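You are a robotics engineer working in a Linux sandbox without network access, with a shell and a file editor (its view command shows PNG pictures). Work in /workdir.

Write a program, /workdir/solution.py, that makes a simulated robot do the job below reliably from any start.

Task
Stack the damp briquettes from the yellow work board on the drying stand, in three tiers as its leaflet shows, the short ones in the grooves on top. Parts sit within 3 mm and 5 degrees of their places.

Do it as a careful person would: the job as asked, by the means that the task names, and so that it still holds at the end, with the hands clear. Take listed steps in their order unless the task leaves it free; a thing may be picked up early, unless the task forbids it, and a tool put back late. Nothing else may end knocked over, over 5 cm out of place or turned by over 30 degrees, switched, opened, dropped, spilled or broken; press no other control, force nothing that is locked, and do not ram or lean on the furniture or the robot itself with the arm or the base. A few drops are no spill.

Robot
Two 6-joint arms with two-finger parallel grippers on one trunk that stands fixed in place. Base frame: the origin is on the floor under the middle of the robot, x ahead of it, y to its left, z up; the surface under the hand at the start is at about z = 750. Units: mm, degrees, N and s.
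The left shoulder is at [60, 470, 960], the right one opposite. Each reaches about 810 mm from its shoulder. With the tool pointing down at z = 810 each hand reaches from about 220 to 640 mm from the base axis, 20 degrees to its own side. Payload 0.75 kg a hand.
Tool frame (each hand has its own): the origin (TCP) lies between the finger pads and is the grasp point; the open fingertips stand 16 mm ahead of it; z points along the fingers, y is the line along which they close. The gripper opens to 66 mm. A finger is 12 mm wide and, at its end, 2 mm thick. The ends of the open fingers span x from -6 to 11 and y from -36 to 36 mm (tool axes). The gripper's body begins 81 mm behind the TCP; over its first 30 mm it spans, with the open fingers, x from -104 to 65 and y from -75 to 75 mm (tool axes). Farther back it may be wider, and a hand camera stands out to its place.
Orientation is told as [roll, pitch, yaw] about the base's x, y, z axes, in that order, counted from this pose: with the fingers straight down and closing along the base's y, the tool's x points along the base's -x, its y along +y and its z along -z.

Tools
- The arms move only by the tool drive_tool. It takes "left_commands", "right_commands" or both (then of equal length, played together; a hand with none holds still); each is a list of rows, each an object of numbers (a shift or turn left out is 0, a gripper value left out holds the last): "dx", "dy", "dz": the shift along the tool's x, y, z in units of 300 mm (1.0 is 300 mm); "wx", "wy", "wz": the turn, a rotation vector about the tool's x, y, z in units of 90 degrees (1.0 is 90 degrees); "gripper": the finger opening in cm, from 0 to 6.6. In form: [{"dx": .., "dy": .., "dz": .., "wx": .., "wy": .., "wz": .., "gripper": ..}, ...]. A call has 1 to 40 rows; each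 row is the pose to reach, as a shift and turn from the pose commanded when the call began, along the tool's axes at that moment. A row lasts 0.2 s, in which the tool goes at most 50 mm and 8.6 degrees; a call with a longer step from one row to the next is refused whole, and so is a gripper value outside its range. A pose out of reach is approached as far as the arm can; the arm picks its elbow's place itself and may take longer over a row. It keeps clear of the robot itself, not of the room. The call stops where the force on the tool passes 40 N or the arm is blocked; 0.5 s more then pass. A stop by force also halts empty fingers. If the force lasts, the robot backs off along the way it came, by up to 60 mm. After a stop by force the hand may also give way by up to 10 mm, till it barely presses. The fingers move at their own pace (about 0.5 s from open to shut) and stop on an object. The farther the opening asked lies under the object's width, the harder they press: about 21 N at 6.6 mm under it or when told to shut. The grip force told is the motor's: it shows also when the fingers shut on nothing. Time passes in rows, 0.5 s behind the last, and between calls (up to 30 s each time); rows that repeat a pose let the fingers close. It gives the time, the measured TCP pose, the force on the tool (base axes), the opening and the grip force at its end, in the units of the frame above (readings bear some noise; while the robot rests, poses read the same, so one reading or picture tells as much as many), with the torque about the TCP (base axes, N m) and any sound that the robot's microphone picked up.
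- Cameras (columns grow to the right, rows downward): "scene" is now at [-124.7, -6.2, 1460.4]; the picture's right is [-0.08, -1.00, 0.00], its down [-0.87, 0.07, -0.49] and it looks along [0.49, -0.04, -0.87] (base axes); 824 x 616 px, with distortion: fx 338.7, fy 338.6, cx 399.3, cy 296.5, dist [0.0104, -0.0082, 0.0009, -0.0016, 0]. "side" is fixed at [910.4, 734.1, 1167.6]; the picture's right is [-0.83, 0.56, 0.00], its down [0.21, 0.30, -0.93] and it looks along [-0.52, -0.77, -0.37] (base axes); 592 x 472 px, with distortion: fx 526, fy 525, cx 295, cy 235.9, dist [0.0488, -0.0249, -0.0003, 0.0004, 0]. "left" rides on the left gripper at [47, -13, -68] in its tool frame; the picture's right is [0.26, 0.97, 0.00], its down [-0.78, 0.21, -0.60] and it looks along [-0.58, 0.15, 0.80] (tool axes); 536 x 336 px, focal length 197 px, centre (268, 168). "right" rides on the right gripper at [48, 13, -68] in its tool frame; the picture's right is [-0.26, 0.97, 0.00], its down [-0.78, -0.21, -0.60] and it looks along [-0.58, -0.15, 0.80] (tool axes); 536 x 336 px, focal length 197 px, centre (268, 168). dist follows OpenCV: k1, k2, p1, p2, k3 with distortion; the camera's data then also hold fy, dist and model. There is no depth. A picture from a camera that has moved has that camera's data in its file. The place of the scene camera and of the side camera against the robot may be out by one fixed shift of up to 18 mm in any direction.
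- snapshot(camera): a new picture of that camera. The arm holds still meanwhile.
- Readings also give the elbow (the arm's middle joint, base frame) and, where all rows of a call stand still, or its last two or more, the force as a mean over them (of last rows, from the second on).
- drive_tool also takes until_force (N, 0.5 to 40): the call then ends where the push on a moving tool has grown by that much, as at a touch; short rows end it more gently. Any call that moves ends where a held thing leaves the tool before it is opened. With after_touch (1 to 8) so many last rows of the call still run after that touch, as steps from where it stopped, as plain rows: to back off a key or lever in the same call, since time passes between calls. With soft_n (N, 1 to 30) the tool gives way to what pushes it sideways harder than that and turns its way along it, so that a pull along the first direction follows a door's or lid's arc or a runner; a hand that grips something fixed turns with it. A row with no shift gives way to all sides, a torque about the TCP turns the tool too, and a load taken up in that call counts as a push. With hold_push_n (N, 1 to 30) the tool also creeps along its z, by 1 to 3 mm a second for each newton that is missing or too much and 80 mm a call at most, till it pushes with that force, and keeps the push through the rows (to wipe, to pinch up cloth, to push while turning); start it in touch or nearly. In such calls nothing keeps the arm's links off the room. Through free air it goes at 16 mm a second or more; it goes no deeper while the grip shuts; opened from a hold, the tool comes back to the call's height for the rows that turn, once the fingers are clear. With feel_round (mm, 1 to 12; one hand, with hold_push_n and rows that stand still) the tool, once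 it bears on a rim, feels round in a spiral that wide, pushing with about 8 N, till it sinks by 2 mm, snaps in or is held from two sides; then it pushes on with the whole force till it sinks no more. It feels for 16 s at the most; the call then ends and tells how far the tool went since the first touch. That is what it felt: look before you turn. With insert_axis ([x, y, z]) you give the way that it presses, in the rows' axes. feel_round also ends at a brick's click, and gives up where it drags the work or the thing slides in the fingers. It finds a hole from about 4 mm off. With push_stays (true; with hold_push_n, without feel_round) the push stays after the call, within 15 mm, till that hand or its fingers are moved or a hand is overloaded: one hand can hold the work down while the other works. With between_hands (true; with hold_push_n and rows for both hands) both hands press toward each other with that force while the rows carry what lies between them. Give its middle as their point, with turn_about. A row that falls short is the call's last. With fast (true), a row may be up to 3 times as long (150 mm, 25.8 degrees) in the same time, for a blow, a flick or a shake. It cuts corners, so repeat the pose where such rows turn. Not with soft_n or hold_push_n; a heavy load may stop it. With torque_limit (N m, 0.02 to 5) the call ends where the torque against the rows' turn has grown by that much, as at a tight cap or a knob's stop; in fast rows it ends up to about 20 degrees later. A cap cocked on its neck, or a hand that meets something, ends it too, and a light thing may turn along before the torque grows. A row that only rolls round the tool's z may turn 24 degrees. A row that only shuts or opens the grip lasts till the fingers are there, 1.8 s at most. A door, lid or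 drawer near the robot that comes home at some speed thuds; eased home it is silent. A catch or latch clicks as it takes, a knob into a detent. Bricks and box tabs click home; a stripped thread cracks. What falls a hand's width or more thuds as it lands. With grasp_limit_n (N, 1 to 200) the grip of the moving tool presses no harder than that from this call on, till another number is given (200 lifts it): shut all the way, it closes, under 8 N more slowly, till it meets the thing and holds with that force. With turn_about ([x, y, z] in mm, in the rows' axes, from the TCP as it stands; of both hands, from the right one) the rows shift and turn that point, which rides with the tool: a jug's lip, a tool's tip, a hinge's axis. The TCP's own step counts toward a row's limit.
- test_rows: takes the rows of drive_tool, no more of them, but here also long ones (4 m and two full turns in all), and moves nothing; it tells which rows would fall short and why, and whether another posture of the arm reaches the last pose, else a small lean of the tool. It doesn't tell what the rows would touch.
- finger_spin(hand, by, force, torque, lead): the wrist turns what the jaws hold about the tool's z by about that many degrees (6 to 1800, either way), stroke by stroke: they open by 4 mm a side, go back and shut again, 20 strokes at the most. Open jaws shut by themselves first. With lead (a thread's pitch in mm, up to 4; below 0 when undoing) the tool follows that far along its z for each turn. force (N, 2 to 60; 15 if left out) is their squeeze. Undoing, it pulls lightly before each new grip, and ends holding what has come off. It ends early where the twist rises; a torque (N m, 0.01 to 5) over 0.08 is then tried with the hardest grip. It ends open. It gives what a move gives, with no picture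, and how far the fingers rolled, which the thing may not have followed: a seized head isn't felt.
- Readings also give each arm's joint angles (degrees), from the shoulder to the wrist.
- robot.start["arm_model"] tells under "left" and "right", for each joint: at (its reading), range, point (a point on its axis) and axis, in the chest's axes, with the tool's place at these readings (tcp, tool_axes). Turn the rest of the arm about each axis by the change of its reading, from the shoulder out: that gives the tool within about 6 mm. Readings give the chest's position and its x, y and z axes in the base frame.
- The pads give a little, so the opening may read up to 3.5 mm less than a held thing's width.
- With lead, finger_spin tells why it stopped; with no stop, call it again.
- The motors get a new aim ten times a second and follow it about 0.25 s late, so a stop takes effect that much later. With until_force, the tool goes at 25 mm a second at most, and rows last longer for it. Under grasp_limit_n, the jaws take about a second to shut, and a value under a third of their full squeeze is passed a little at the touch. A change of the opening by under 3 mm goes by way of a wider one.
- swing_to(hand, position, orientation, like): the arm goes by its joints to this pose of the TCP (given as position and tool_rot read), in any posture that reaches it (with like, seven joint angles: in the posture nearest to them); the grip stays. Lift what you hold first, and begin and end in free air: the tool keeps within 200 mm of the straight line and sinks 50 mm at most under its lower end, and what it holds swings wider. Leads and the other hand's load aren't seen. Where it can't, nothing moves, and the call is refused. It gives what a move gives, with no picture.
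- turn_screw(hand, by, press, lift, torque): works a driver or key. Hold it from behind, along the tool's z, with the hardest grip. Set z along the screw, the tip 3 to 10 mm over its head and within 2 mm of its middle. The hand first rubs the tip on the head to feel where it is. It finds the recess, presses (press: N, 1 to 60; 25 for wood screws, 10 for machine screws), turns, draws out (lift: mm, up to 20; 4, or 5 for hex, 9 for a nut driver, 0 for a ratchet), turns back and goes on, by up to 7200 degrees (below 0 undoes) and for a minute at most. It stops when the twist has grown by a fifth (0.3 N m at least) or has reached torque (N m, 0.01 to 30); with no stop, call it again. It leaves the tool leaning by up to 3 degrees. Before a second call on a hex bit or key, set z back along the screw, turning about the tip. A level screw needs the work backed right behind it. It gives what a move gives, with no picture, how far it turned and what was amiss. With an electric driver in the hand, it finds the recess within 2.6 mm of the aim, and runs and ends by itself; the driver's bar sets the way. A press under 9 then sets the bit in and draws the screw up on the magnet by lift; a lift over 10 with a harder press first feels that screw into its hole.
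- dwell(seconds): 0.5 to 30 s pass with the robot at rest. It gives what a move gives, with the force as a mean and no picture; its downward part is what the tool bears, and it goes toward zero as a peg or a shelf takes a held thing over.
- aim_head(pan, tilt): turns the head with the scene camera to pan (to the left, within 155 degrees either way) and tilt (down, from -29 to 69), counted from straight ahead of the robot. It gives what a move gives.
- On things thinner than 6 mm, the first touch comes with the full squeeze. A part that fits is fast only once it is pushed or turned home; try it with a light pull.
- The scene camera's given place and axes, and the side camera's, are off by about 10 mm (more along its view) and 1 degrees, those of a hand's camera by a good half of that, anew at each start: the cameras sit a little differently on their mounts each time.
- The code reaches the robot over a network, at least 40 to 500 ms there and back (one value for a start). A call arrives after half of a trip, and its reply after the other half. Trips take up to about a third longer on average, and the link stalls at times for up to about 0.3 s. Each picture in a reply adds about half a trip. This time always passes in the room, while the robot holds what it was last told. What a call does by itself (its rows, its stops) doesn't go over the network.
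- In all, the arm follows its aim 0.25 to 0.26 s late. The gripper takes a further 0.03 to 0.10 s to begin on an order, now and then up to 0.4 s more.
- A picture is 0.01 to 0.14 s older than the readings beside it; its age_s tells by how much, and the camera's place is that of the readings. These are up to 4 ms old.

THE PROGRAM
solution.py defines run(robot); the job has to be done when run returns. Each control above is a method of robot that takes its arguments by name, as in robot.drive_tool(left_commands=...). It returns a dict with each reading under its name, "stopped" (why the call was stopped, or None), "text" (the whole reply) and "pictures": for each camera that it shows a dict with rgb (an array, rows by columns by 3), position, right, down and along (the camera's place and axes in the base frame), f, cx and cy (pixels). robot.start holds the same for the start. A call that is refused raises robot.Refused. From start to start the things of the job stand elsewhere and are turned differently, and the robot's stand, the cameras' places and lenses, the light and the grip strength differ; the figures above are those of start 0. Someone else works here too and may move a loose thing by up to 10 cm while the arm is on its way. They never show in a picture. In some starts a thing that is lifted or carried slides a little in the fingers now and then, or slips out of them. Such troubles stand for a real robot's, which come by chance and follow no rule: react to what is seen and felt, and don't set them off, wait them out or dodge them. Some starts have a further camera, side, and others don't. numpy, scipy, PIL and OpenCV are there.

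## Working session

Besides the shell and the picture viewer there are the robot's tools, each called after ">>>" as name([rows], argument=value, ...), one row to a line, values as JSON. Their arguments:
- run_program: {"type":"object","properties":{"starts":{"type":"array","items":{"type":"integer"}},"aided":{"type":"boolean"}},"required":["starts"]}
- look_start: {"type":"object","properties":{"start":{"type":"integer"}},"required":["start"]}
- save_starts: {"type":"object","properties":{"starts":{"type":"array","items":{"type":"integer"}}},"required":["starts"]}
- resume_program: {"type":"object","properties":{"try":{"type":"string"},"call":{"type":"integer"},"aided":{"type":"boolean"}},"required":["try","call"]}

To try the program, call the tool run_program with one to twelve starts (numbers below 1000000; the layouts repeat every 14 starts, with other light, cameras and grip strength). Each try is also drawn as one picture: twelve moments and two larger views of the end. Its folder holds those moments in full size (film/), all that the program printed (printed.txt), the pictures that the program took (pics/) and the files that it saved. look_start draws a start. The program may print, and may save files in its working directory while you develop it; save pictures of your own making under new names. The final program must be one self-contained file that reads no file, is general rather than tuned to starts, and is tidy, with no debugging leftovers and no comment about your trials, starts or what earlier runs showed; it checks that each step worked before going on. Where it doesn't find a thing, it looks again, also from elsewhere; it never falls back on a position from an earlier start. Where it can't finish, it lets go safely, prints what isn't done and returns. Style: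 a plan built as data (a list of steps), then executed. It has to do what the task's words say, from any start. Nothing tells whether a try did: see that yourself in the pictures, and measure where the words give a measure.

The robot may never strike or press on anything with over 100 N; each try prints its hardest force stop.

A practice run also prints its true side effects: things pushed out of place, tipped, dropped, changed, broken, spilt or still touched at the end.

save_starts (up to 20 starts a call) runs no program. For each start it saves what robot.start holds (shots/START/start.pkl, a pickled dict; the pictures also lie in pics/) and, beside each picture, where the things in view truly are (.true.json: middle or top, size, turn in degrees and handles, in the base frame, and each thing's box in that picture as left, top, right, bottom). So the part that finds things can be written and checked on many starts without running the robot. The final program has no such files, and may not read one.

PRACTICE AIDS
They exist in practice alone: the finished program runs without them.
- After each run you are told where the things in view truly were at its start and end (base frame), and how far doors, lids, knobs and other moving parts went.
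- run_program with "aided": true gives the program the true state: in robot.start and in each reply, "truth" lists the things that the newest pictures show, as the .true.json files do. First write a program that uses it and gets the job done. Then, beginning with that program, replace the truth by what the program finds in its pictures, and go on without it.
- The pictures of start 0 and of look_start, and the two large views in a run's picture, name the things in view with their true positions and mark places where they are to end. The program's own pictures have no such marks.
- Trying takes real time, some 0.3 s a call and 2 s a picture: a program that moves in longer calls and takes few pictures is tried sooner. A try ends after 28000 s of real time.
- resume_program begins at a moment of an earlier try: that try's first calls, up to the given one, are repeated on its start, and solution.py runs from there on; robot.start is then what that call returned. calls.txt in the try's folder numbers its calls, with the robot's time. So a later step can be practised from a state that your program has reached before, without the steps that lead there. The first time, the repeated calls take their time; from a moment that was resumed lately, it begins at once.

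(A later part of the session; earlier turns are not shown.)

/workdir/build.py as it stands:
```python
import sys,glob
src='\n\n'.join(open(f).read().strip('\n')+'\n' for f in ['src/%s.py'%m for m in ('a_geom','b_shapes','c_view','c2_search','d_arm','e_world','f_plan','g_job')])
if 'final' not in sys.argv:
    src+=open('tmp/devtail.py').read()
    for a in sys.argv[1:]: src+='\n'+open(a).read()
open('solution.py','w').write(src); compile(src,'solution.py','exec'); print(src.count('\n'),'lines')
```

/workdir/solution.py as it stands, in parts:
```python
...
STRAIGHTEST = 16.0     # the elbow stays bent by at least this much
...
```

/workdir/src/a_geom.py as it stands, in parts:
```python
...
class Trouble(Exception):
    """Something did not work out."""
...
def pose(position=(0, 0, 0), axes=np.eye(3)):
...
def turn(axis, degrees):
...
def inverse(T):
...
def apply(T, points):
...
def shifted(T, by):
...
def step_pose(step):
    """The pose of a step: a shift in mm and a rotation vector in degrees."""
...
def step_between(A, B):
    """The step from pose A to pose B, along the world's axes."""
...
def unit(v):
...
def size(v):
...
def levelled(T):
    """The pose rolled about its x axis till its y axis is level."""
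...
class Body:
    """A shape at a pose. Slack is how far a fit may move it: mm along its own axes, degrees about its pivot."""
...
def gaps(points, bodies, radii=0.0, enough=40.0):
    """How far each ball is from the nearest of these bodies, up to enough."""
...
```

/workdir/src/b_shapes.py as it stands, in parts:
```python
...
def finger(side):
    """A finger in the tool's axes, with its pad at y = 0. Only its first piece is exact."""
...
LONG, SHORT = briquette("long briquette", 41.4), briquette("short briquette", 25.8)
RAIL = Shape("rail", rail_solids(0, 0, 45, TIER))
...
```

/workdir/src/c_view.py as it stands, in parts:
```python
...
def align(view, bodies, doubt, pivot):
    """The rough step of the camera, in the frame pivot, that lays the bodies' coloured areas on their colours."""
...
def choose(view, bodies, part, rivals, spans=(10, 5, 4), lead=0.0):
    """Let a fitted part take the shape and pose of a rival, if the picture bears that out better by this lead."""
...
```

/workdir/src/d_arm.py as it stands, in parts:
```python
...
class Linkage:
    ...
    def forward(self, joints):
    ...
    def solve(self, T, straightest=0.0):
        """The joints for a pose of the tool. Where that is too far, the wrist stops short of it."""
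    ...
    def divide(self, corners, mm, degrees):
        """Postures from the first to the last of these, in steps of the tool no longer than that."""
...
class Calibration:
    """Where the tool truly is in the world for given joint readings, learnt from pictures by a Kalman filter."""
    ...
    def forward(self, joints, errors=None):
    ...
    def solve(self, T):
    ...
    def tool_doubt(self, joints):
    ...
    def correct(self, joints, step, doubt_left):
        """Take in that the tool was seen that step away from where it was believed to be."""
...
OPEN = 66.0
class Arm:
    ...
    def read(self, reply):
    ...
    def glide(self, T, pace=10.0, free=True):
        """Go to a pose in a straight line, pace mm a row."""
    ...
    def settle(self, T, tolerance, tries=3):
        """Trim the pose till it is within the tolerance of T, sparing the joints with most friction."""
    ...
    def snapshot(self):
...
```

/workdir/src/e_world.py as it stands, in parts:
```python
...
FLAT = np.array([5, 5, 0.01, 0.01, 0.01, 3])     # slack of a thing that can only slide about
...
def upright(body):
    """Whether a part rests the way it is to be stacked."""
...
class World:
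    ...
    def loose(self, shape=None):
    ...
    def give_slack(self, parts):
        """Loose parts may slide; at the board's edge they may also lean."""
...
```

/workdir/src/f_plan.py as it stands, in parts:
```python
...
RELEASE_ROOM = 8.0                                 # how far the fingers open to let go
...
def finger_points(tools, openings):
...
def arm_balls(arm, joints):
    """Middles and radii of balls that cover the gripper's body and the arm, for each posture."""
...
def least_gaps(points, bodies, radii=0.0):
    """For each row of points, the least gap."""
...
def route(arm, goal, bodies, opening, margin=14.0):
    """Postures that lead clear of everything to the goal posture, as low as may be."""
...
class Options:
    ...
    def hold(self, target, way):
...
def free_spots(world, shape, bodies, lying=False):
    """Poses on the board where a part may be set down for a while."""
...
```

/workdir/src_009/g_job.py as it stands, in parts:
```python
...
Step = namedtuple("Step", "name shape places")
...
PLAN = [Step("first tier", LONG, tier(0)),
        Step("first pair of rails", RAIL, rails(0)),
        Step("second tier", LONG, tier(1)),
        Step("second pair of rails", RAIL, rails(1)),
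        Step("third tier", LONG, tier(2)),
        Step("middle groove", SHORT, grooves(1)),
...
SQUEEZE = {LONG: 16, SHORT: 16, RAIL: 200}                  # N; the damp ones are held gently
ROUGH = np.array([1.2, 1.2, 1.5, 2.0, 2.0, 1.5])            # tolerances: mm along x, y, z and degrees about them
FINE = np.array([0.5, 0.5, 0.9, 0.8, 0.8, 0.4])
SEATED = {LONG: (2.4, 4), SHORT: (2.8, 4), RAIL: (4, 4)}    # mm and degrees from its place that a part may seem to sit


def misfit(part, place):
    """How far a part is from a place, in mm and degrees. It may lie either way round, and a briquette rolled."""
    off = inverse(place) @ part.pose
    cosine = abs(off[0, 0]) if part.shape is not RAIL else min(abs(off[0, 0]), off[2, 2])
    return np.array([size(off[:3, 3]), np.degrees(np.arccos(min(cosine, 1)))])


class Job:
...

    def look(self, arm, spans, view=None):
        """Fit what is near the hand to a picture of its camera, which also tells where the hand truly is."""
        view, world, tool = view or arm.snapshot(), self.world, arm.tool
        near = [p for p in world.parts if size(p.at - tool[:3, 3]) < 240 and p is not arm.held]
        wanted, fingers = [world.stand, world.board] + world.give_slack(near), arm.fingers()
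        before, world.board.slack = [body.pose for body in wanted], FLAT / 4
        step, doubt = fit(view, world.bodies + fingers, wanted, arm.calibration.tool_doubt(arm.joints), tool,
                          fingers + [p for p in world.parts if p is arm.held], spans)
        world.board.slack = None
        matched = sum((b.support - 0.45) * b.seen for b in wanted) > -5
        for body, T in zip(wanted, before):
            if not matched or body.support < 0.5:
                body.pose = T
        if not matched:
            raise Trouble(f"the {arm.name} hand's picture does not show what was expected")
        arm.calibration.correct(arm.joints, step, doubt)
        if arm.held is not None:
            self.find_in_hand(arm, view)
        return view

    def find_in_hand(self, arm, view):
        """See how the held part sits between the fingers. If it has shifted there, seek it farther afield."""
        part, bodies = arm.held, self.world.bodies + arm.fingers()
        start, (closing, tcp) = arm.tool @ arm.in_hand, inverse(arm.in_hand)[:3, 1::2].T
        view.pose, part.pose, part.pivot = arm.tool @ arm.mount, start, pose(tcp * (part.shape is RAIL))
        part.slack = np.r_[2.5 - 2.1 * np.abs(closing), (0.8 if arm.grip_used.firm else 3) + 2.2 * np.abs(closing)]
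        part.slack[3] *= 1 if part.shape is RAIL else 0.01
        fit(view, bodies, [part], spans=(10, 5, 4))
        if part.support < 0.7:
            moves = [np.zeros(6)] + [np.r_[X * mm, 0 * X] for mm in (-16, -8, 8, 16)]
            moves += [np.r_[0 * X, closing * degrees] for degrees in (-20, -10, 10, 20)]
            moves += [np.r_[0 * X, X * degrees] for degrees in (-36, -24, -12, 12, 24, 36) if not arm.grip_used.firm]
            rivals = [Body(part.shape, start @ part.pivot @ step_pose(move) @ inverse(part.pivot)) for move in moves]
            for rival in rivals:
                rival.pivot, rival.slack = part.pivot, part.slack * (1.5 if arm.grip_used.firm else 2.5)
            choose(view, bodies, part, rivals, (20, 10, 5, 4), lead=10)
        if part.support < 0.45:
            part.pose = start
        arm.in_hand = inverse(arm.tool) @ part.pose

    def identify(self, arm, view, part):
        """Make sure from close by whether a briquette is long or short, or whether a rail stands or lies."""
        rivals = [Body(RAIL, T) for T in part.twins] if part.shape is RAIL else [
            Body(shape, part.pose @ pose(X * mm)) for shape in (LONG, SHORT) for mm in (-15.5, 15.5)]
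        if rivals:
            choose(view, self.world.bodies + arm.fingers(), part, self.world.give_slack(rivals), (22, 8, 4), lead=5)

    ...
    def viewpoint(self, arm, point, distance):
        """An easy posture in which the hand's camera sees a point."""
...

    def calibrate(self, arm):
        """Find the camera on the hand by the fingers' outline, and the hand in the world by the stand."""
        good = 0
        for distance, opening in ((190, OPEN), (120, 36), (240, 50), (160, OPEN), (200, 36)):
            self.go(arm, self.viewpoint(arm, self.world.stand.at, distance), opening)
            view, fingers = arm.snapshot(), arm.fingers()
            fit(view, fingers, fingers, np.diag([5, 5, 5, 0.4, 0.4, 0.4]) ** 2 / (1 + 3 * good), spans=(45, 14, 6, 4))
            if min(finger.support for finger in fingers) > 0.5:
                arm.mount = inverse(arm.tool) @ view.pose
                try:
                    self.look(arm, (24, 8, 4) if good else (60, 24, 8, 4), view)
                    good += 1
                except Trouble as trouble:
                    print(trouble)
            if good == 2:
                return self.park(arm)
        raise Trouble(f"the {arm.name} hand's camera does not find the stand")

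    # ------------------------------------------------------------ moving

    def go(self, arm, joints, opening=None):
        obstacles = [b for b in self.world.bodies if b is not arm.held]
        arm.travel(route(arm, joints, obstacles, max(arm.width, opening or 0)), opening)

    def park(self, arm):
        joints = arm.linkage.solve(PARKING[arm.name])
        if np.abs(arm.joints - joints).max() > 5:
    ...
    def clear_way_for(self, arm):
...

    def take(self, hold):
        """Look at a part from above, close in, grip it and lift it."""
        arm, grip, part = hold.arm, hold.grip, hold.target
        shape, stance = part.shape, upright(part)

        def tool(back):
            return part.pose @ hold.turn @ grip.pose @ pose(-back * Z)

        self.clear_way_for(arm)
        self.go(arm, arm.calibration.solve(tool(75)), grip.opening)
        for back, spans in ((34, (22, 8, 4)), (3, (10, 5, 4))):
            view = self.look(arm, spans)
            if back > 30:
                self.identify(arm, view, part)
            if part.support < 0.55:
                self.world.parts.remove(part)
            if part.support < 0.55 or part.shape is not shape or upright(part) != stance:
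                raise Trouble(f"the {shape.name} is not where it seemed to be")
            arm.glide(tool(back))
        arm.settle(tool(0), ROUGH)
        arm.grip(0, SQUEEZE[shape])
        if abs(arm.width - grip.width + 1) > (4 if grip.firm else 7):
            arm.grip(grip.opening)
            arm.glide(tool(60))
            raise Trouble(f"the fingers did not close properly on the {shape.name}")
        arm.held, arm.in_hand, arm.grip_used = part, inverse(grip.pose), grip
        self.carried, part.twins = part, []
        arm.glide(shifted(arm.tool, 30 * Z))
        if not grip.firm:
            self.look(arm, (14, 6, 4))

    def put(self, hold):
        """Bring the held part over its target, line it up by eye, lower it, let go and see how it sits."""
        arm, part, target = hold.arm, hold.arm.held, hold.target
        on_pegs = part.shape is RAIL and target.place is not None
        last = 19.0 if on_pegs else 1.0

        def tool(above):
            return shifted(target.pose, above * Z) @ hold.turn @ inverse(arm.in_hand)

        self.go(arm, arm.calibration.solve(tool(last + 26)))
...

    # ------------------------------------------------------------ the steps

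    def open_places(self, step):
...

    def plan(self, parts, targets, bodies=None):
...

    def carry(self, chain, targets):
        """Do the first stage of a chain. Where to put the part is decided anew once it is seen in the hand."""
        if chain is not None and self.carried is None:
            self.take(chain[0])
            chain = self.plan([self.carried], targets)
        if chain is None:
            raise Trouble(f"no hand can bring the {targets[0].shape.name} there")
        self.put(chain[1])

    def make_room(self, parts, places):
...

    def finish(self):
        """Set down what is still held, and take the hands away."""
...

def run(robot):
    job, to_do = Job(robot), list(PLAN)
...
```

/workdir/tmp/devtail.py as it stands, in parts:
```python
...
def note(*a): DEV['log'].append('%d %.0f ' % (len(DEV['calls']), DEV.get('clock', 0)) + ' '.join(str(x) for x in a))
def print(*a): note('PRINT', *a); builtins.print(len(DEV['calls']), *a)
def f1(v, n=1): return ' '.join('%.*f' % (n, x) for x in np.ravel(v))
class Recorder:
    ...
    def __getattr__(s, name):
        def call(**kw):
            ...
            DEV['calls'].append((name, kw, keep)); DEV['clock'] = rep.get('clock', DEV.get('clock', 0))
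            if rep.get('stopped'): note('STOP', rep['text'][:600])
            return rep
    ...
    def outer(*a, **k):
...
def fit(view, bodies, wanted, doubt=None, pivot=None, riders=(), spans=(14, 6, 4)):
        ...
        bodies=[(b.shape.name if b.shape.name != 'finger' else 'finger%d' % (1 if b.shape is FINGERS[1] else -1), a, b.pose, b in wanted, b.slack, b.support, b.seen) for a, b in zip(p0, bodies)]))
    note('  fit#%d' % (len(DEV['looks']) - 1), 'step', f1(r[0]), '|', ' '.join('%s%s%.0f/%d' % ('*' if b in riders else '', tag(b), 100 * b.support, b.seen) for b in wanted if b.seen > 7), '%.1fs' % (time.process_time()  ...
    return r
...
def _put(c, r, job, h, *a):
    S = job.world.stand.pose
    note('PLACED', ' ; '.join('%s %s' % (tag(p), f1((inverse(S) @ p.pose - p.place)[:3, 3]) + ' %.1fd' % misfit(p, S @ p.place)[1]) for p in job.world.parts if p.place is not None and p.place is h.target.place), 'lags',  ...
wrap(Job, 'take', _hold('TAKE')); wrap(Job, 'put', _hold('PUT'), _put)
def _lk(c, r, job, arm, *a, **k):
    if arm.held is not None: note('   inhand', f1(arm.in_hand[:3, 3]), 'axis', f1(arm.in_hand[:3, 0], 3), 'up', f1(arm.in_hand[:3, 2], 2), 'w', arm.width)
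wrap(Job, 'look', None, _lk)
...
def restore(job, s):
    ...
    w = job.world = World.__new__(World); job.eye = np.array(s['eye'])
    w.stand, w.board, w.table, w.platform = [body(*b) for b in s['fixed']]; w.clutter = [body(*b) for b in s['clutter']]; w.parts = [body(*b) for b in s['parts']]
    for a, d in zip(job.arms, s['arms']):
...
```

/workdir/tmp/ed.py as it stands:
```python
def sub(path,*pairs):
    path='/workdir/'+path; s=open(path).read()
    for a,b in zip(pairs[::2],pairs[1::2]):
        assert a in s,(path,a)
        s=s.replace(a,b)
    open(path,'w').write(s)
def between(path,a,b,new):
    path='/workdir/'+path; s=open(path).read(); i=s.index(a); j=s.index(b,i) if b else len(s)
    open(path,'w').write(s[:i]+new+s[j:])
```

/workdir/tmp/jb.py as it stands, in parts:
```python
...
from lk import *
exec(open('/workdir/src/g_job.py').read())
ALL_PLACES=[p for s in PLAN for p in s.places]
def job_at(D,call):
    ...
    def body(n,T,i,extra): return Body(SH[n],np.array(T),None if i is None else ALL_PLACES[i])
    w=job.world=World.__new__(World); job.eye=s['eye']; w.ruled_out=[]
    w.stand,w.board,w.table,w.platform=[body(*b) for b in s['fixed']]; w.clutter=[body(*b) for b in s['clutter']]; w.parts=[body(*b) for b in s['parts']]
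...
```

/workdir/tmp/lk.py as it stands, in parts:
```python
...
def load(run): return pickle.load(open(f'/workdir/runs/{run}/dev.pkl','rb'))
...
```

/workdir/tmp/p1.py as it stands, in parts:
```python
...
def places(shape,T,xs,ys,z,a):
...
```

```bash
cd /workdir/tmp && export OMP_NUM_THREADS=1 OPENBLAS_NUM_THREADS=1 && python3 - <<'E'
exec(open('ed.py').read())
between('src/g_job.py','    def look(self, arm, spans','    def identify(','''    def look(self, arm, spans, view=None):
        """Fit what is near the hand to a picture of its camera, which also tells where the hand truly is."""
        view = view or arm.snapshot()
        if not (self.match(arm, view, spans, 1) or self.match(arm, view, (30, 10, 4), 4)):
            raise Trouble(f"the {arm.name} hand's picture does not show what was expected")
        if arm.held is not None:
            self.find_in_hand(arm, view)
        return view

    def match(self, arm, view, spans, leeway):
        """Tells whether the picture shows the stand and the board as expected. Only then is it believed."""
        world, tool, fingers = self.world, arm.tool, arm.fingers()
        near = [p for p in world.parts if size(p.at - tool[:3, 3]) < 240 and p is not arm.held]
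        wanted = [world.stand, world.board] + world.give_slack(near)
        before, view.pose, world.board.slack = [body.pose for body in wanted], tool @ arm.mount, FLAT / 4
        step, doubt = fit(view, world.bodies + fingers, wanted, arm.calibration.tool_doubt(arm.joints) * leeway, tool,
                          fingers + [p for p in world.parts if p is arm.held], spans)
        world.board.slack = None
        matched = all((b.support - least) * b.seen > -6 for b, least in ((world.stand, 0.72), (world.board, 0.5)))
        for body, T in zip(wanted, before):
            if not matched or body.support < 0.5:
                body.pose = T
        if matched:
            arm.calibration.correct(arm.joints, step, doubt)
        if arm.held is not None:
            arm.held.pose = arm.tool @ arm.in_hand
        return matched

    def find_in_hand(self, arm, view):
        """See how the held part sits between the fingers. If it has shifted there, seek it farther afield."""
        part, bodies, firm = arm.held, self.world.bodies + arm.fingers(), arm.grip_used.firm
        start, (closing, tcp) = part.pose, inverse(arm.in_hand)[:3, 1::2].T
        view.pose, part.pivot = arm.tool @ arm.mount, pose(tcp * (part.shape is RAIL))
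        part.slack = np.r_[2.5 - 2.1 * np.abs(closing), (0.8 if firm else 3) + 2.2 * np.abs(closing)]
        part.slack[3] *= 1 if part.shape is RAIL else 0.001
        fit(view, bodies, [part], spans=(10, 5, 4))
        if part.support < 0.7:
            moves = [np.zeros(6)] + [np.r_[way * mm, 0 * X] for way in (np.cross(closing, Z), Z) for mm in (-12, -6, 6, 12)]
            if abs(closing[0]) < 0.5:
                moves += [np.r_[0 * X, closing * degrees] for degrees in (-30, -20, -10, 10, 20, 30)]
            if part.shape is RAIL and not firm:
                moves += [np.r_[0 * X, X * degrees] for degrees in (-36, -24, -12, 12, 24, 36)]
            rivals = [Body(part.shape, start @ part.pivot @ step_pose(move) @ inverse(part.pivot)) for move in moves]
            for rival in rivals:
                rival.pivot, rival.slack = part.pivot, part.slack * (1.5 if firm else 2.5)
            choose(view, bodies, part, rivals, (20, 10, 5, 4), lead=8)
        if part.support < 0.45 or part.seen < 12:
            part.pose = start
        arm.in_hand = inverse(arm.tool) @ part.pose

''')
between('src/g_job.py','    def calibrate(self, arm):','    # ------------------------------------------------------------ moving','''    def calibrate(self, arm):
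        """Find the camera on the hand by the fingers' outline, and the hand in the world by the stand."""
        world, good = self.world, 0
        for distance, opening in ((190, OPEN), (120, 36), (240, 50), (160, OPEN), (200, 36), (140, 50)):
            self.go(arm, self.viewpoint(arm, world.stand.at, distance), opening)
            view, fingers = arm.snapshot(), arm.fingers()
            fit(view, fingers, fingers, np.diag([5, 5, 5, 0.4, 0.4, 0.4]) ** 2 / (1 + 3 * good), spans=(45, 14, 6, 4))
            if sum(finger.support for finger in fingers) < 1.35:
                continue
            arm.mount = inverse(arm.tool) @ view.pose
            if not good:
                arm.calibration, view.pose = Calibration(arm.linkage), None
                view.pose, doubt = arm.tool @ arm.mount, arm.calibration.tool_doubt(arm.joints)
                arm.calibration.correct(arm.joints, align(view, world.bodies + arm.fingers(), doubt, arm.tool), doubt)
            good = good + 1 if self.match(arm, view, (14, 6, 4), 1) and world.stand.seen > 100 else 0
            if good == 2:
                return self.park(arm)
        raise Trouble(f"the {arm.name} hand's camera does not find the stand")

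''')
sub('src/g_job.py','arm.calibration, view.pose = Calibration(arm.linkage), None','arm.calibration = Calibration(arm.linkage)')
between('src/g_job.py','    def take(self, hold):','    # ------------------------------------------------------------ the steps','''    def take(self, hold):
        """Look at a part from above, close in, grip it, lift it and see how it sits in the hand."""
        arm, grip, part = hold.arm, hold.grip, hold.target
        shape, stance = part.shape, upright(part)

        def tool(back):
            return part.pose @ hold.turn @ grip.pose @ pose(-back * Z)

        self.clear_way_for(arm)
        self.go(arm, arm.calibration.solve(tool(75)), grip.opening)
        for back, spans in ((34, (22, 8, 4)), (3, (10, 5, 4))):
            view = self.look(arm, spans)
            if back > 30:
                self.identify(arm, view, part)
            if part.support < 0.55:
                self.world.parts.remove(part)
                self.world.mirages.append(part.at)
            if part.support < 0.55 or part.shape is not shape or upright(part) != stance:
                raise Trouble(f"the {shape.name} is not where it seemed to be")
            arm.glide(tool(back))
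        arm.settle(tool(0), ROUGH)
        arm.grip(0, SQUEEZE[shape])
        if abs(arm.width - grip.width + 1) > (4 if grip.firm else 7):
            arm.grip(grip.opening)
            arm.glide(tool(60))
            raise Trouble(f"the fingers did not close properly on the {shape.name}")
        arm.held, arm.in_hand, arm.grip_used = part, inverse(grip.pose), grip
        self.carried, part.twins = part, []
        arm.glide(shifted(arm.tool, 30 * Z))
        self.look(arm, (14, 6, 4))

    def put(self, hold):
        """Bring the held part over its target, line it up by eye, lower it, let go and see how it sits."""
        arm, part, target = hold.arm, hold.arm.held, hold.target
        on_pegs = part.shape is RAIL and target.place is not None
        last, tolerance = 19.0 if on_pegs else CLEARANCE[part.shape], ROUGH if target.place is None else FINE

        def tool(above):
            return shifted(target.pose, above * Z) @ hold.turn @ inverse(arm.in_hand)

        self.go(arm, arm.calibration.solve(tool(last + 28)))
        self.look(arm, (12, 5, 4))
        arm.glide(tool(last + 4))
        for _ in range(6):
            arm.settle(tool(last), tolerance)
            self.look(arm, (6, 4))
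            if (part.support - 0.45) * part.seen < -3 and target.place is not None:
                arm.grip_used = arm.grip_used._replace(firm=None)
                raise Trouble(f"it is not clear how the {part.shape.name} sits in the hand")
            if (np.abs(step_between(arm.tool, tool(last))) > 2 * tolerance).any():
                continue
            if not on_pegs:
                break
            arm.glide(tool(-3), pace=6, free=False)
            self.look(arm, (10, 5, 4))
            if (misfit(part, target.pose) < (2.5, 2.5, 2)).all():
                break
            arm.glide(tool(last + 4), free=False)
        else:
            raise Trouble(f"the {part.shape.name} could not be brought home")
        self.release(arm)
        self.look(arm, (10, 5, 4))
        if target.place is not None:
            if part.support < 0.5 or (misfit(part, target.pose) > SEATED[part.shape]).any():
                raise Trouble(f"the {part.shape.name} does not sit in its place")
            part.place = target.place
            part.pose = target.pose if on_pegs else part.pose

    def release(self, arm):
        part, arm.held, self.carried = arm.held, None, None
        part.pose = part.pose if part.shape is RAIL else shifted(levelled(part.pose), -CLEARANCE[part.shape] * Z)
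        arm.grip(arm.width + RELEASE_ROOM)
        arm.glide(arm.tool @ pose(-40 * Z))

''')
sub('src/g_job.py','''SEATED = {LONG: (2.4, 4), SHORT: (2.8, 4), RAIL: (4, 4)}    # mm and degrees from its place that a part may seem to sit
''','''CLEARANCE = {LONG: 2.3, SHORT: 2.0, RAIL: 1.0}              # parts are lined up this high, clear of what is below
SEATED = {LONG: (2.4, 3.5, 4), SHORT: (2.8, 4.5, 4), RAIL: (4, 4, 4)}     # the misfit that a stacked part may show
''','''    """How far a part is from a place, in mm and degrees. It may lie either way round, and a briquette rolled."""''',
'''    """How far a part is from a place: mm sideways, mm in height and degrees. It may lie either way round."""''',
'return np.array([size(off[:3, 3]), np.degrees','return np.array([size(off[:2, 3]), abs(off[2, 3]), np.degrees',
'''            self.take(chain[0])
''','''            self.attempt(self.take, chain[0])
''','''        self.put(chain[1])
''','''        self.attempt(self.put, chain[1])

    @staticmethod
    def attempt(action, hold):
        """Take or put. If that fails, the same hold is less likely to be chosen again."""
        try:
            action(hold)
        except Trouble:
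            hold.arm.mishaps.append(hold.target.pose @ hold.turn @ hold.grip.pose)
            raise
''')
between('src/g_job.py','    def finish(self):','def run(robot)','''    def set_down(self, arm):
        """Put the held part on a free spot of the board, or else on whatever is straight below it."""
        for _ in range(3):
            with contextlib.suppress(Trouble):
                if arm.held is not None:
                    spots = free_spots(self.world, arm.held.shape, self.world.bodies)
                    self.carry(self.plan([arm.held], spots), spots)
        if arm.held is not None:
            drops, below = np.arange(400), [b for b in self.world.bodies if b is not arm.held]
            gap = least_gaps(apply(shifted(arm.held.pose, -np.outer(drops, Z)), arm.held.shape.probes), below)
            arm.glide(shifted(arm.tool, -drops[np.argmax(gap < 2)] * Z), free=False)
            self.release(arm)

    def finish(self):
        """Set down what is still held, and take the hands away."""
        for arm in self.arms if self.world else ():
            try:
                self.set_down(arm)
                self.park(arm)
            except (Trouble, self.robot.Refused) as trouble:
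                print(trouble)


''')
sub('tmp/devtail.py',"note('STOP', rep['text'][:600])","note('STOP', rep['stopped'], [f1(rep[h + k], 0) for h in ('left', 'right') for k in ('_position', '_wrist_force')])",
"misfit(p, S @ p.place)[1]","misfit(p, S @ p.place)[2]",
"if arm.held is not None: note('   inhand'","if arm.held is not None: note('   inhand', '%.0f/%.0f' % (100 * arm.held.support, arm.held.seen), 'at', f1(apply(inverse(job.world.stand.pose), arm.held.at)), '|'",
"    note('  fit#%d'","    if doubt is not None or len(wanted) > 1: note('  fit#%d'",
"w.parts = [body(*b) for b in s['parts']]","w.parts = [body(*b) for b in s['parts']]; w.mirages = []")
sub('tmp/jb.py','w.ruled_out','w.mirages')
E
grep -n "def least_gaps" -A4 ../src/f_plan.py; cat ih.py | head -30; python3 r1.py 2>&1 | head -3; cat >> r1.py <<'E'
print(route(arm,goal,w.bodies,66))
E
python3 r1.py | tail -2; (python3 p1.py 0 1 2 3 4 5 6 > o1.txt & python3 p1.py 7 8 9 10 11 12 13 > o2.txt; wait; cat o1.txt o2.txt)
```

```text
62:def least_gaps(points, bodies, radii=0.0):
63-    """For each row of points, the least gap."""
64-    radii = np.broadcast_to(radii, points.shape[:2]).ravel()
65-    return gaps(points.reshape(-1, 3), bodies, radii, enough=25.0).reshape(points.shape[:2]).min(1)
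66-
import sys
from lk import *
def all_support(view,B,part):
    e=visible_edges(view,B,[part]); s,ex=edge_evidence(view,e,4); off=np.arange(-4,5)
    pick=(s**2*np.exp(-off**2/(8*1.2**2))).argmax(1); l=np.arange(len(pick)); m=(s[l,pick]>0.3)&(np.abs(ex[l,pick])<1.5); c=e.sides[:,0]==e.sides[:,1]
    return m[~c].sum(),(~c).sum(),m[c].sum(),c.sum()
run=sys.argv[1]; D=load(run); ref=int(sys.argv[2])
v,B,W,L=scene(D,ref); part=[B[i] for i in L['riders'] if B[i].shape.name!='finger'][0]; truth=inverse(v.pose)@part.pose; 
for k in map(int,sys.argv[3:]):
    v,B,W,L=scene(D,k); part=[B[i] for i in L['riders'] if B[i].shape.name!='finger'][0]
    tool0=L['pivot']; tool=v.pose@inverse(L['v0'])@tool0
    v0,B0,_,_=scene(D,k,True); start=v.pose@inverse(v0.pose)@B0[B.index(part)].pose
    part.pivot=pose((inverse(start)@tool)[:3,3]); axis=(inverse(start)@tool)[:3,1]
    part.pose=v.pose@truth; print('look',k,'truth',all_support(v,B,part))
    moves = [np.zeros(6)] + [np.r_[X * mm, 0 * X] for mm in (-16, -8, 8, 16)]
    moves += [np.r_[0 * X, axis * degrees] for degrees in (-20, -10, 10, 20)]
    moves += [np.r_[0 * X, X * degrees] for degrees in (-36, -24, -12, 12, 24, 36)]
    R=[]
    for m in moves:
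        part.pose=start@part.pivot@step_pose(m)@inverse(part.pivot); part.slack=np.array([3,3,3,6,4,3.])
        fit(v,B,[part],spans=(20,10,5,4)); a=all_support(v,B,part); off=step_of(inverse(v.pose@truth@part.pivot)@part.pose@part.pivot)
        R.append((2*(a[0]+a[2])-a[1]-a[3],a,off))
    for r in sorted(R,key=lambda r:-r[0])[:4]: print('   ',r[0],*r[1],r[2].round(1))
[ 28.43  65.41  30.22   1.23  84.52 -60.87] [ 578.19 -193.2   857.75] [ 578.19 -193.2   857.75]
0 0 [('leaflet', np.float64(-29.0), np.float64(-5.0))]
0 60 [('leaflet', np.float64(-16.0), np.float64(-4.0))]
210 210 [('leaflet', np.float64(-9.0), np.float64(19.0))]
[('bin', array([476.68, 593.84, 750.  ]), 0.2866941230287076), ('leaflet', array([ 479.05, -523.98,  750.  ]), 20.999999999999996)]
0: l l l l | l l | l l r r | l [[641 -24] rPIN46/e37>rPIN46/e33>l0/e42>l0/e74] | r [[ 330 -111] r15/e97>r15/e47>l30/e52>l30/e76] r r | r r [[ 516 -196] r0/e56>r24/e53>l24/e44>l0/e86] | 10s max 2.1
1: l l l l | l l | l l r l | l l | r r r [[ 712 -149] r46/e39>r45/e51>l30/e47>l32/e70] | r r [[ 566 -196] r32/e67>r32/e32>l24/e36>l0/e77] | 17s max 6.0
2: l r l l | l l | l r l l | l l | r r r [[ 652 -209] r32/e44>r30/e51>l15/e47>l19/e83] | r r [[ 302 -349] r30/e122>r30/e48>l24/e51>l0/e75] | 5s max 1.7
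3: l l l l | l l | l l r l | l l | r l l [[665 -75] r43/e31>r30/e94>l0/e46>l0/e82] | r [[ 410 -148] r0/e76>r0/e96>l24/e48>l0/e85] [[ 518 -149] r12/e26>r0/e96>l24/e48>l0/e94] | 10s max 3.4
4: l l r l | l l | l r l l | [[617  59] lPIN39/e47>lPIN39/e84>l0/e76>l0/e50] [[664  59] lPIN39/e26>lPIN39/e42>l15/e92>l15/e51] | r r r BLOCKED [[ 739 -181] r48/e33>r12/e95>l45/e37>l45/e64>l15/e52>l19/e59] | r r [[ 616 -245] r32/e62>r30/e75>l45/e37>l45/e50>l12/e40>l0/e53] | 14s max 6.1
5: l r l l | l l | l l r l | l l | r r r [[ 680 -165] r38/e41>r30/e49>l15/e47>l19/e83] | r r none | 6s max 2.7
6: l r l l | l l | l r l l | l [[627 -89] rPIN39/e52>rPIN39/e51>l15/e50>l15/e84] | r r r [[ 554 -161] r19/e61>r15/e46>l30/e49>l32/e74] | r r r | 7s max 2.9
7: l l l l | l l | r l r r | l l | r l r r | r r [[ 523 -126] r12/e46>r24/e52>l24/e44>l0/e86] | 8s max 1.6
8: l r l l | l l | r l l r | l [[611   0] lPIN46/e44>lPIN46/e63>l0/e101>l0/e61] | l r r [[ 310 -126] r32/e107>r30/e43>l0/e39>l0/e71] | r r r | 8s max 3.1
9: r l r l | l l | l r l r | l l | l l r r | r r r | 4s max 1.2
10: l l l r | l l | r l l l | l l | r r [[ 498 -111] r15/e56>r15/e42>l30/e52>l32/e82] r | r r none | 7s max 2.7
11: l l l l | l l | l l l r | l l | r l l [[679 -72] r50/e33>r45/e53>l0/e46>l0/e82] | l [[ 253 -222] r12/e111>r0/e96>l24/e48>l0/e85] [[ 517 -147] r12/e26>r0/e96>l24/e48>l0/e95] | 7s max 1.5
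12: l l r l | l l | l l r l | BLOCKED l [[599  19] lPIN39/e43>lPIN39/e48>l15/e64>l15/e45] | r r r [[ 692 -159] r38/e41>r30/e35>l30/e44>l32/e60] | r r r | 8s max 3.6
13: l r l l | l l | l r l l | l [[602  80] lLEG25/e47>lLEG25/e54>lLEG45/e50>lLEG45/e58>l0/e95>l0/e61] | r r r [[ 621 -174] r32/e56>r30/e49>l15/e47>l19/e83] | r r r | 5s max 1.5Traceback (most recent call last):
  File "/workdir/tmp/r1.py", line 10, in <module>
    print(route(arm,goal,w.bodies,66))
          ~~~~~^^^^^^^^^^^^^^^^^^^^^^
  File "<string>", line 131, in route
sv.Trouble: the right arm has no free way
```

```bash
cd /workdir/tmp && export OMP_NUM_THREADS=1 OPENBLAS_NUM_THREADS=1 && cat > r1.py <<'E'
from jb import *
D=load('009_start15'); job=job_at(D,697); w=job.world; arm=job.arms[1]
ch=job.plan(w.loose(SHORT),job.open_places(PLAN[-1])); h=ch[0]; T=h.target.pose@h.turn@h.grip.pose
goal=arm.calibration.solve(T@pose(-75*Z)); print(goal,arm.joints)
def raised(joints, height, inward):
    tool = arm.calibration.forward(joints)
    return arm.calibration.solve(shifted(tool, height * Z + inward * unit((arm.linkage.shoulder - tool[:3, 3]) * (1, 1, 0))))
for up,down in (((0,0),(210,150)),((0,0),(120,90)),((0,0),(210,0))):
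    path=arm.linkage.divide([arm.joints,raised(arm.joints,*up),raised(goal,*down),goal],18,6); m,ra=arm_balls(arm,path); pts=finger_points(arm.calibration.forward(path),66)
    print(least_gaps(m,w.bodies,ra).round(), least_gaps(pts,w.bodies).min())
m,ra=arm_balls(arm,goal[None]); print(gaps(m[0],w.bodies,ra).round())
E
python3 r1.py
```

```text
[ 28.43  65.41  30.22   1.23  84.52 -60.87] [-40.2  -13.    93.48   0.26  98.43 -39.96]
[ 25.  25.  25.  25.  25.  25.  25.  25.  25.  25.  25.  25.  25.  25.  25.  25.  25.  25.  25.  25.  25.  25.  25.  25.  25.  25.  25.  25.  25.  25.  25.  25.  25.  25.  25.  25.  25.  25.  25.
  15.   0. -15. -19. -12.   2.  16.  17.  13.] 14.868377903476642
[ 25.  25.  25.  25.  25.  25.  25.  25.  25.  25.  25.  25.  25.  25.  25.  25.  25.  25.  25.  25.  25.  25.  25.  25.  25.  25.  25.  25.  25.  25.  25.  25.  25.  25.  25.  25.  25.  25.  17.
   1. -15. -20. -13.   1.  15.  17.  13.] -3.874882436905969
[25. 25. 25. 25. 25. 25. 25. 25. 25. 25. 25. 25. 25. 25. 25. 25. 25. 25. 25. 25. 25. 25. 25. 25. 25. 25. 25. 25. 25. 25. 25. 25. 25. 25. 25. 25. 25. 25. 25. 25. 25. 25. 25. 25.  8. -9. -7.  4. 14.
 17. 17. 13.] 20.21356862757979
[40. 40. 40. 40. 40. 40. 40. 40. 36. 40. 40. 40. 40. 23. 18. 40. 40. 40. 40. 40. 40. 40. 40. 40. 40. 40. 40. 33. 13. 19. 24.]
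```

```bash
cd /workdir/tmp && export OMP_NUM_THREADS=1 OPENBLAS_NUM_THREADS=1 && python3 - <<'E'
exec(open('ed.py').read())
between('src/f_plan.py','def route(arm','        path = arm.linkage.divide(corners, 18, 6)','''def detours(arm, goal):
    """Pairs of postures to go by on the way to the goal: first straight above both ends, then anywhere near them."""
    def raised(joints, height):
        return arm.calibration.solve(shifted(arm.calibration.forward(joints), height * Z)) if height else joints

    for up, down in sorted(itertools.product((0, 30, 60, 100, 150, 210), repeat=2), key=sum):
        yield raised(arm.joints, up), raised(goal, down)
    rng = np.random.default_rng(0)
    for share in np.linspace(0.3, 1, 200):
        aside = rng.normal((0, -15, 0, 0, 10, 0), (15, 10, 10, 0, 10, 0), (2, 6)) * share * rng.integers(2, size=(2, 1))
        yield np.array([arm.joints, goal]) + aside


def route(arm, goal, bodies, opening, margin=14.0):
    """Postures that lead clear of everything to the goal posture, as low as may be."""
    best, best_lack = None, 6.0
    for first, second in detours(arm, goal):
        corners = np.array([arm.joints, first, second, goal])
        if corners[1:3, 4].min() < 10 or corners[1:3, 2].min() < STRAIGHTEST - 2:
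            continue
''')
E
cat >> r1.py <<'E'
t=time.time(); print(route(arm,goal,w.bodies,66),time.time()-t)
E
python3 r1.py | tail -3; cd .. && python3 build.py && python3 -m pyflakes solution.py 2>/dev/null | head
```

```text
[[-33.79 -21.16  89.68   0.26 107.01 -39.96]
 [ 36.91  51.44  29.26   1.23  88.32 -60.87]
 [ 28.43  65.41  30.22   1.23  84.52 -60.87]] 1.6461341381072998
1734 lines
```

```bash
cd /workdir && cat > tmp/h3.py <<'E'
PLAN[:] = [Step("first tier", LONG, PLAN[0].places[:1])]
E
python3 build.py tmp/h3.py
```

```text
1736 lines
```

>>> run_program(starts=[27], aided=true)

```text
start 27: the program ran to its end; ended at 108 s after 43 calls; force stops 0; side effects: none; picture: runs/010_start27/film.png
truly, at the start (base frame, mm): long damp briquette middle [274.0, 279.0, 776.0], turned -92.0 degrees; long damp briquette middle [330.0, 279.0, 776.0], turned 90.0 degrees; long damp briquette middle [386.0, 279.0, 776.0], turned -88.0 degrees; long damp briquette middle [442.0, 279.0, 776.0], turned -91.0 degrees; notched rail middle [423.0, 59.0, 794.0], turned -90.0 degrees; notched rail middle [470.0, 59.0, 794.0], turned -90.0 degrees; long damp briquette middle [498.0, 279.0, 776.0], turned 91.0 degrees; long damp briquette middle [554.0, 279.0, 776.0], turned -92.0 degrees; long damp briquette middle [274.0, -161.0, 776.0], turned -90.0 degrees; long damp briquette middle [330.0, -161.0, 776.0], turned 92.0 degrees; notched rail middle [517.0, 59.0, 794.0], turned -90.0 degrees; notched rail middle [637.0, 77.0, 763.0], turned -95.0 degrees; long damp briquette middle [386.0, -161.0, 776.0], turned -91.0 degrees; long damp briquette middle [442.0, -161.0, 776.0], turned -89.0 degrees; long damp briquette middle [498.0,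 -161.0, 776.0], turned 88.0 degrees; long damp briquette middle [621.0, -174.0, 772.0], turned -151.0 degrees
truly, at the end (base frame, mm): long damp briquette middle [274.0, 279.0, 776.0], turned -92.0 degrees; long damp briquette middle [319.0, 140.0, 804.0], turned -179.0 degrees; long damp briquette middle [386.0, 279.0, 776.0], turned -88.0 degrees; long damp briquette middle [442.0, 279.0, 776.0], turned -91.0 degrees; notched rail middle [423.0, 59.0, 794.0], turned -90.0 degrees; notched rail middle [470.0, 59.0, 794.0], turned -90.0 degrees; long damp briquette middle [498.0, 279.0, 776.0], turned 91.0 degrees; long damp briquette middle [554.0, 279.0, 776.0], turned -92.0 degrees; long damp briquette middle [274.0, -161.0, 776.0], turned -90.0 degrees; long damp briquette middle [330.0, -161.0, 776.0], turned 92.0 degrees; notched rail middle [517.0, 59.0, 794.0], turned -90.0 degrees; notched rail middle [637.0, 77.0, 763.0], turned -95.0 degrees; long damp briquette middle [386.0, -161.0, 776.0], turned -91.0 degrees; long damp briquette middle [442.0, -161.0, 776.0], turned -89.0 degrees; long damp briquette middle [498.0, -161.0, 776.0], turned 88.0 degrees; long damp briquette middle [621.0, -174.0, 772.0], turned -151.0 degrees
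```

```bash
cd /workdir && cut -c1-200 runs/010_start27/log.txt | tail -32; cd tmp; python3 - <<'E'
import pickle
D=pickle.load(open('../runs/010_start27/dev.pkl','rb'))
for i,(n,kw,r) in enumerate(D['calls']):
    if 'truth' in r and i>26:
        t=r['truth']; t=t if isinstance(t,list) else t
        print(i+1,n,kw.get('camera'),type(t).__name__,len(t),sorted(set(x['name'] for x in t)) if isinstance(t,list) else list(t))
print(D['calls'][-3][2]['truth'][0] if isinstance(D['calls'][-3][2]['truth'],list) else '')
E
```

```text
19 57   fit#14 step 0.8 -0.3 0.0 -0.1 0.0 0.0 | st89/345 bo84/38 ra93/196 ra90/107 0.3s
21 66     drive r 31 miss -0.5 3.3 -0.9 -0.2 -0.5 -0.1 dq -103.88 -64.79 43.07 0.87 30.38 -45.45 err 0.41 -0.82 0.82 0.16 -0.51 0.53 F 3 -4 2
21 66 SCENE
22 66   fit#15 step 0.0 0.0 0.0 0.0 0.0 0.0 | ra84/137 ra81/96 ra83/117 ra91/93 lo100/31 lo100/36 lo100/36 lo100/39 lo94/34 lo97/34 lo100/34 lo91/34 lo95/39 lo100/36 lo92/24 lo100/22 sh100/32 sh100/27
22 66   fit#16 step 0.0 0.0 0.0 0.0 0.0 0.0 | lo37/30 lo42/24 lo14/25 0.0s
22 66 SURVEY [12, 3, 4] cpu 17
22 66 TAKE left long  344 254 776 hd -89  z 0.00 -0.00 -1.00 grip 3.8 0.0 5.0 q -34 31 113 -4 35 60
23 74     drive l 17 miss -2.1 -2.4 -3.1 0.0 0.3 -0.4 dq -71.24 29.44 14.83 -3.79 -44.73 22.35 err -0.46 0.50 0.05 -0.21 -0.24 0.05 F 1 0 2
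24 74   fit#17 step -0.6 3.8 0.6 0.1 0.0 -0.1 | st94/283 bo50/30 lo96/68 lo93/75 lo98/48 lo98/86 lo67/39 0.2s
25 77     drive l 5 miss 0.4 1.7 1.7 0.2 0.3 -0.1 dq -0.02 4.67 2.68 0.15 -7.77 0.38 err 0.32 -0.16 -0.19 -0.07 0.72 0.51 F 2 -1 1
26 77   fit#22 step -0.2 0.1 0.2 -0.0 -0.2 -0.0 | st93/293 bo48/25 lo75/47 lo92/52 lo97/39 lo88/93 0.3s
27 80     drive l 5 miss 2.3 0.8 1.0 -0.1 -0.2 0.5 dq -0.30 5.02 1.00 -0.03 -6.32 -0.19 err 0.33 -0.09 -0.15 0.02 0.01 -0.23 F 1 -2 3
28 81     drive l 1 miss 0.5 0.9 0.3 0.0 -0.0 0.2 dq -0.34 0.49 0.17 0.00 -0.37 0.10 err 0.16 -0.06 0.02 0.06 0.03 -0.11 F 2 -0 2
29 83    grip (0, 16) 34.2 14.6
30 85     drive l 4 miss 4.7 -0.0 -1.1 0.3 -0.0 0.5 dq 0.04 -4.76 -0.77 0.11 5.52 -0.11 err 0.30 0.76 -0.94 0.41 0.31 -0.49 F -1 -1 -6
31 85   fit#23 step -0.1 -0.0 -0.0 -0.0 -0.0 -0.0 | st92/168 bo100/9 lo82/45 lo85/26 lo91/35 0.2s
31 85    inhand 91/68 at -220.5 16.7 46.6 | 2.3 0.1 5.9 axis -1.000 -0.010 -0.010 up 0.01 0.00 -1.00 w 34.2
31 85 PUT left long  334 114 805 hd 0 place z -0.01 -0.00 -1.00 grip 2.4 -0.1 5.9 q -51 38 92 -4 50 -47
32 90     drive l 17 miss -0.7 -1.6 -0.5 0.2 0.1 -0.5 dq -16.43 8.34 -21.75 -0.72 13.28 -106.31 err -0.22 0.28 -0.36 0.02 0.26 0.21 F 1 -1 2
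33 90   fit#25 step 0.3 0.1 -0.4 -0.0 0.4 0.1 | st94/202 bo94/17 ra91/81 ra85/58 ra89/69 lo89/71 0.4s
33 90    inhand 88/77 at -79.5 -1.2 75.4 | 2.3 0.2 6.2 axis -1.000 -0.012 -0.016 up 0.02 0.00 -1.00 w 34.2
34 93     drive l 4 miss -0.8 0.5 -0.9 -0.0 -0.0 0.1 dq 0.23 2.42 1.38 -0.03 -4.08 -0.40 err -0.05 -0.04 0.29 0.01 -0.30 -0.17 F 0 -2 2
35 94     drive l 1 miss 1.6 -0.3 0.4 -0.3 -0.2 0.4 dq 0.03 0.40 0.00 0.03 -0.52 0.13 err 0.18 -0.06 0.02 -0.11 -0.34 -0.14 F 1 -1 2
36 95     drive l 1 miss 0.1 1.1 -1.7 0.2 0.2 0.2 dq -0.16 0.07 0.00 0.07 0.29 0.17 err 0.11 0.24 -0.01 -0.04 0.06 -0.05 F -0 0 1
37 97     drive l 1 miss -0.5 0.6 -1.6 0.0 0.2 -0.1 dq -0.10 -0.17 -0.10 0.00 0.11 0.08 err 0.07 0.16 0.10 -0.19 -0.09 0.30 F 3 -3 -4
38 97   fit#27 step -0.0 -0.2 -0.5 -0.0 0.1 -0.0 | st96/173 ra91/105 ra92/35 ra90/63 lo100/47 0.3s
38 97    inhand 90/77 at -81.3 -0.5 46.8 | 2.3 0.1 6.2 axis -1.000 -0.014 -0.016 up 0.02 0.00 -1.00 w 34.2
39 99    grip (42.2,) 42.2 0.0
40 101     drive l 5 miss 0.5 2.4 -0.9 -0.2 -0.0 0.3 dq 0.12 -4.35 -1.93 0.12 6.28 -0.09 err 0.31 -0.23 0.58 -0.13 -0.50 0.06 F 0 1 -4
41 101   fit#29 step -0.2 -0.1 -0.0 -0.0 -0.0 0.0 | st94/284 bo77/26 ra93/108 ra78/63 ra88/77 lo100/9 lo93/73 lo88/86 lo87/15 0.5s
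41 101 PLACED LO 0.6 -0.3 0.2 0.4d lags 0.01 0.57 -0.07 -0.14 -0.55 0.06 0.27 1.63 0.98 0.19 -0.04 0.15
43 108     drive l 21 miss -5.0 -1.4 3.0 -0.0 -0.2 0.0 dq 87.03 -42.37 5.53 4.37 37.90 83.95 err 0.54 -0.95 0.21 -0.12 0.58 0.53 F 2 2 1
28 drive_tool None list 16 ['long damp briquette', 'notched rail']
29 drive_tool None list 16 ['long damp briquette', 'notched rail']
30 drive_tool None list 16 ['long damp briquette', 'notched rail']
31 snapshot left list 16 ['long damp briquette', 'notched rail']
32 drive_tool None list 16 ['long damp briquette', 'notched rail']
33 snapshot left list 16 ['long damp briquette', 'notched rail']
34 drive_tool None list 16 ['long damp briquette', 'notched rail']
35 drive_tool None list 16 ['long damp briquette', 'notched rail']
36 drive_tool None list 16 ['long damp briquette', 'notched rail']
37 drive_tool None list 16 ['long damp briquette', 'notched rail']
38 snapshot left list 16 ['long damp briquette', 'notched rail']
39 drive_tool None list 16 ['long damp briquette', 'notched rail']
40 drive_tool None list 16 ['long damp briquette', 'notched rail']
41 snapshot left list 16 ['long damp briquette', 'notched rail']
42 drive_tool None list 16 ['long damp briquette', 'notched rail']
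43 drive_tool None list 16 ['long damp briquette', 'notched rail']
{'name': 'long damp briquette', 'centre': [274.0, 279.0, 776.0], 'size': [85.0, 35.0, 35.0], 'yaw': -92.0, 'tilt': 0, 'foot_top_z': [759.0, 794.0]}
```

```bash
cd /workdir && sed -i 's/(world.board, 0.5)))/(world.board, 0.35)))/' src/g_job.py && python3 build.py
```

```text
1734 lines
```

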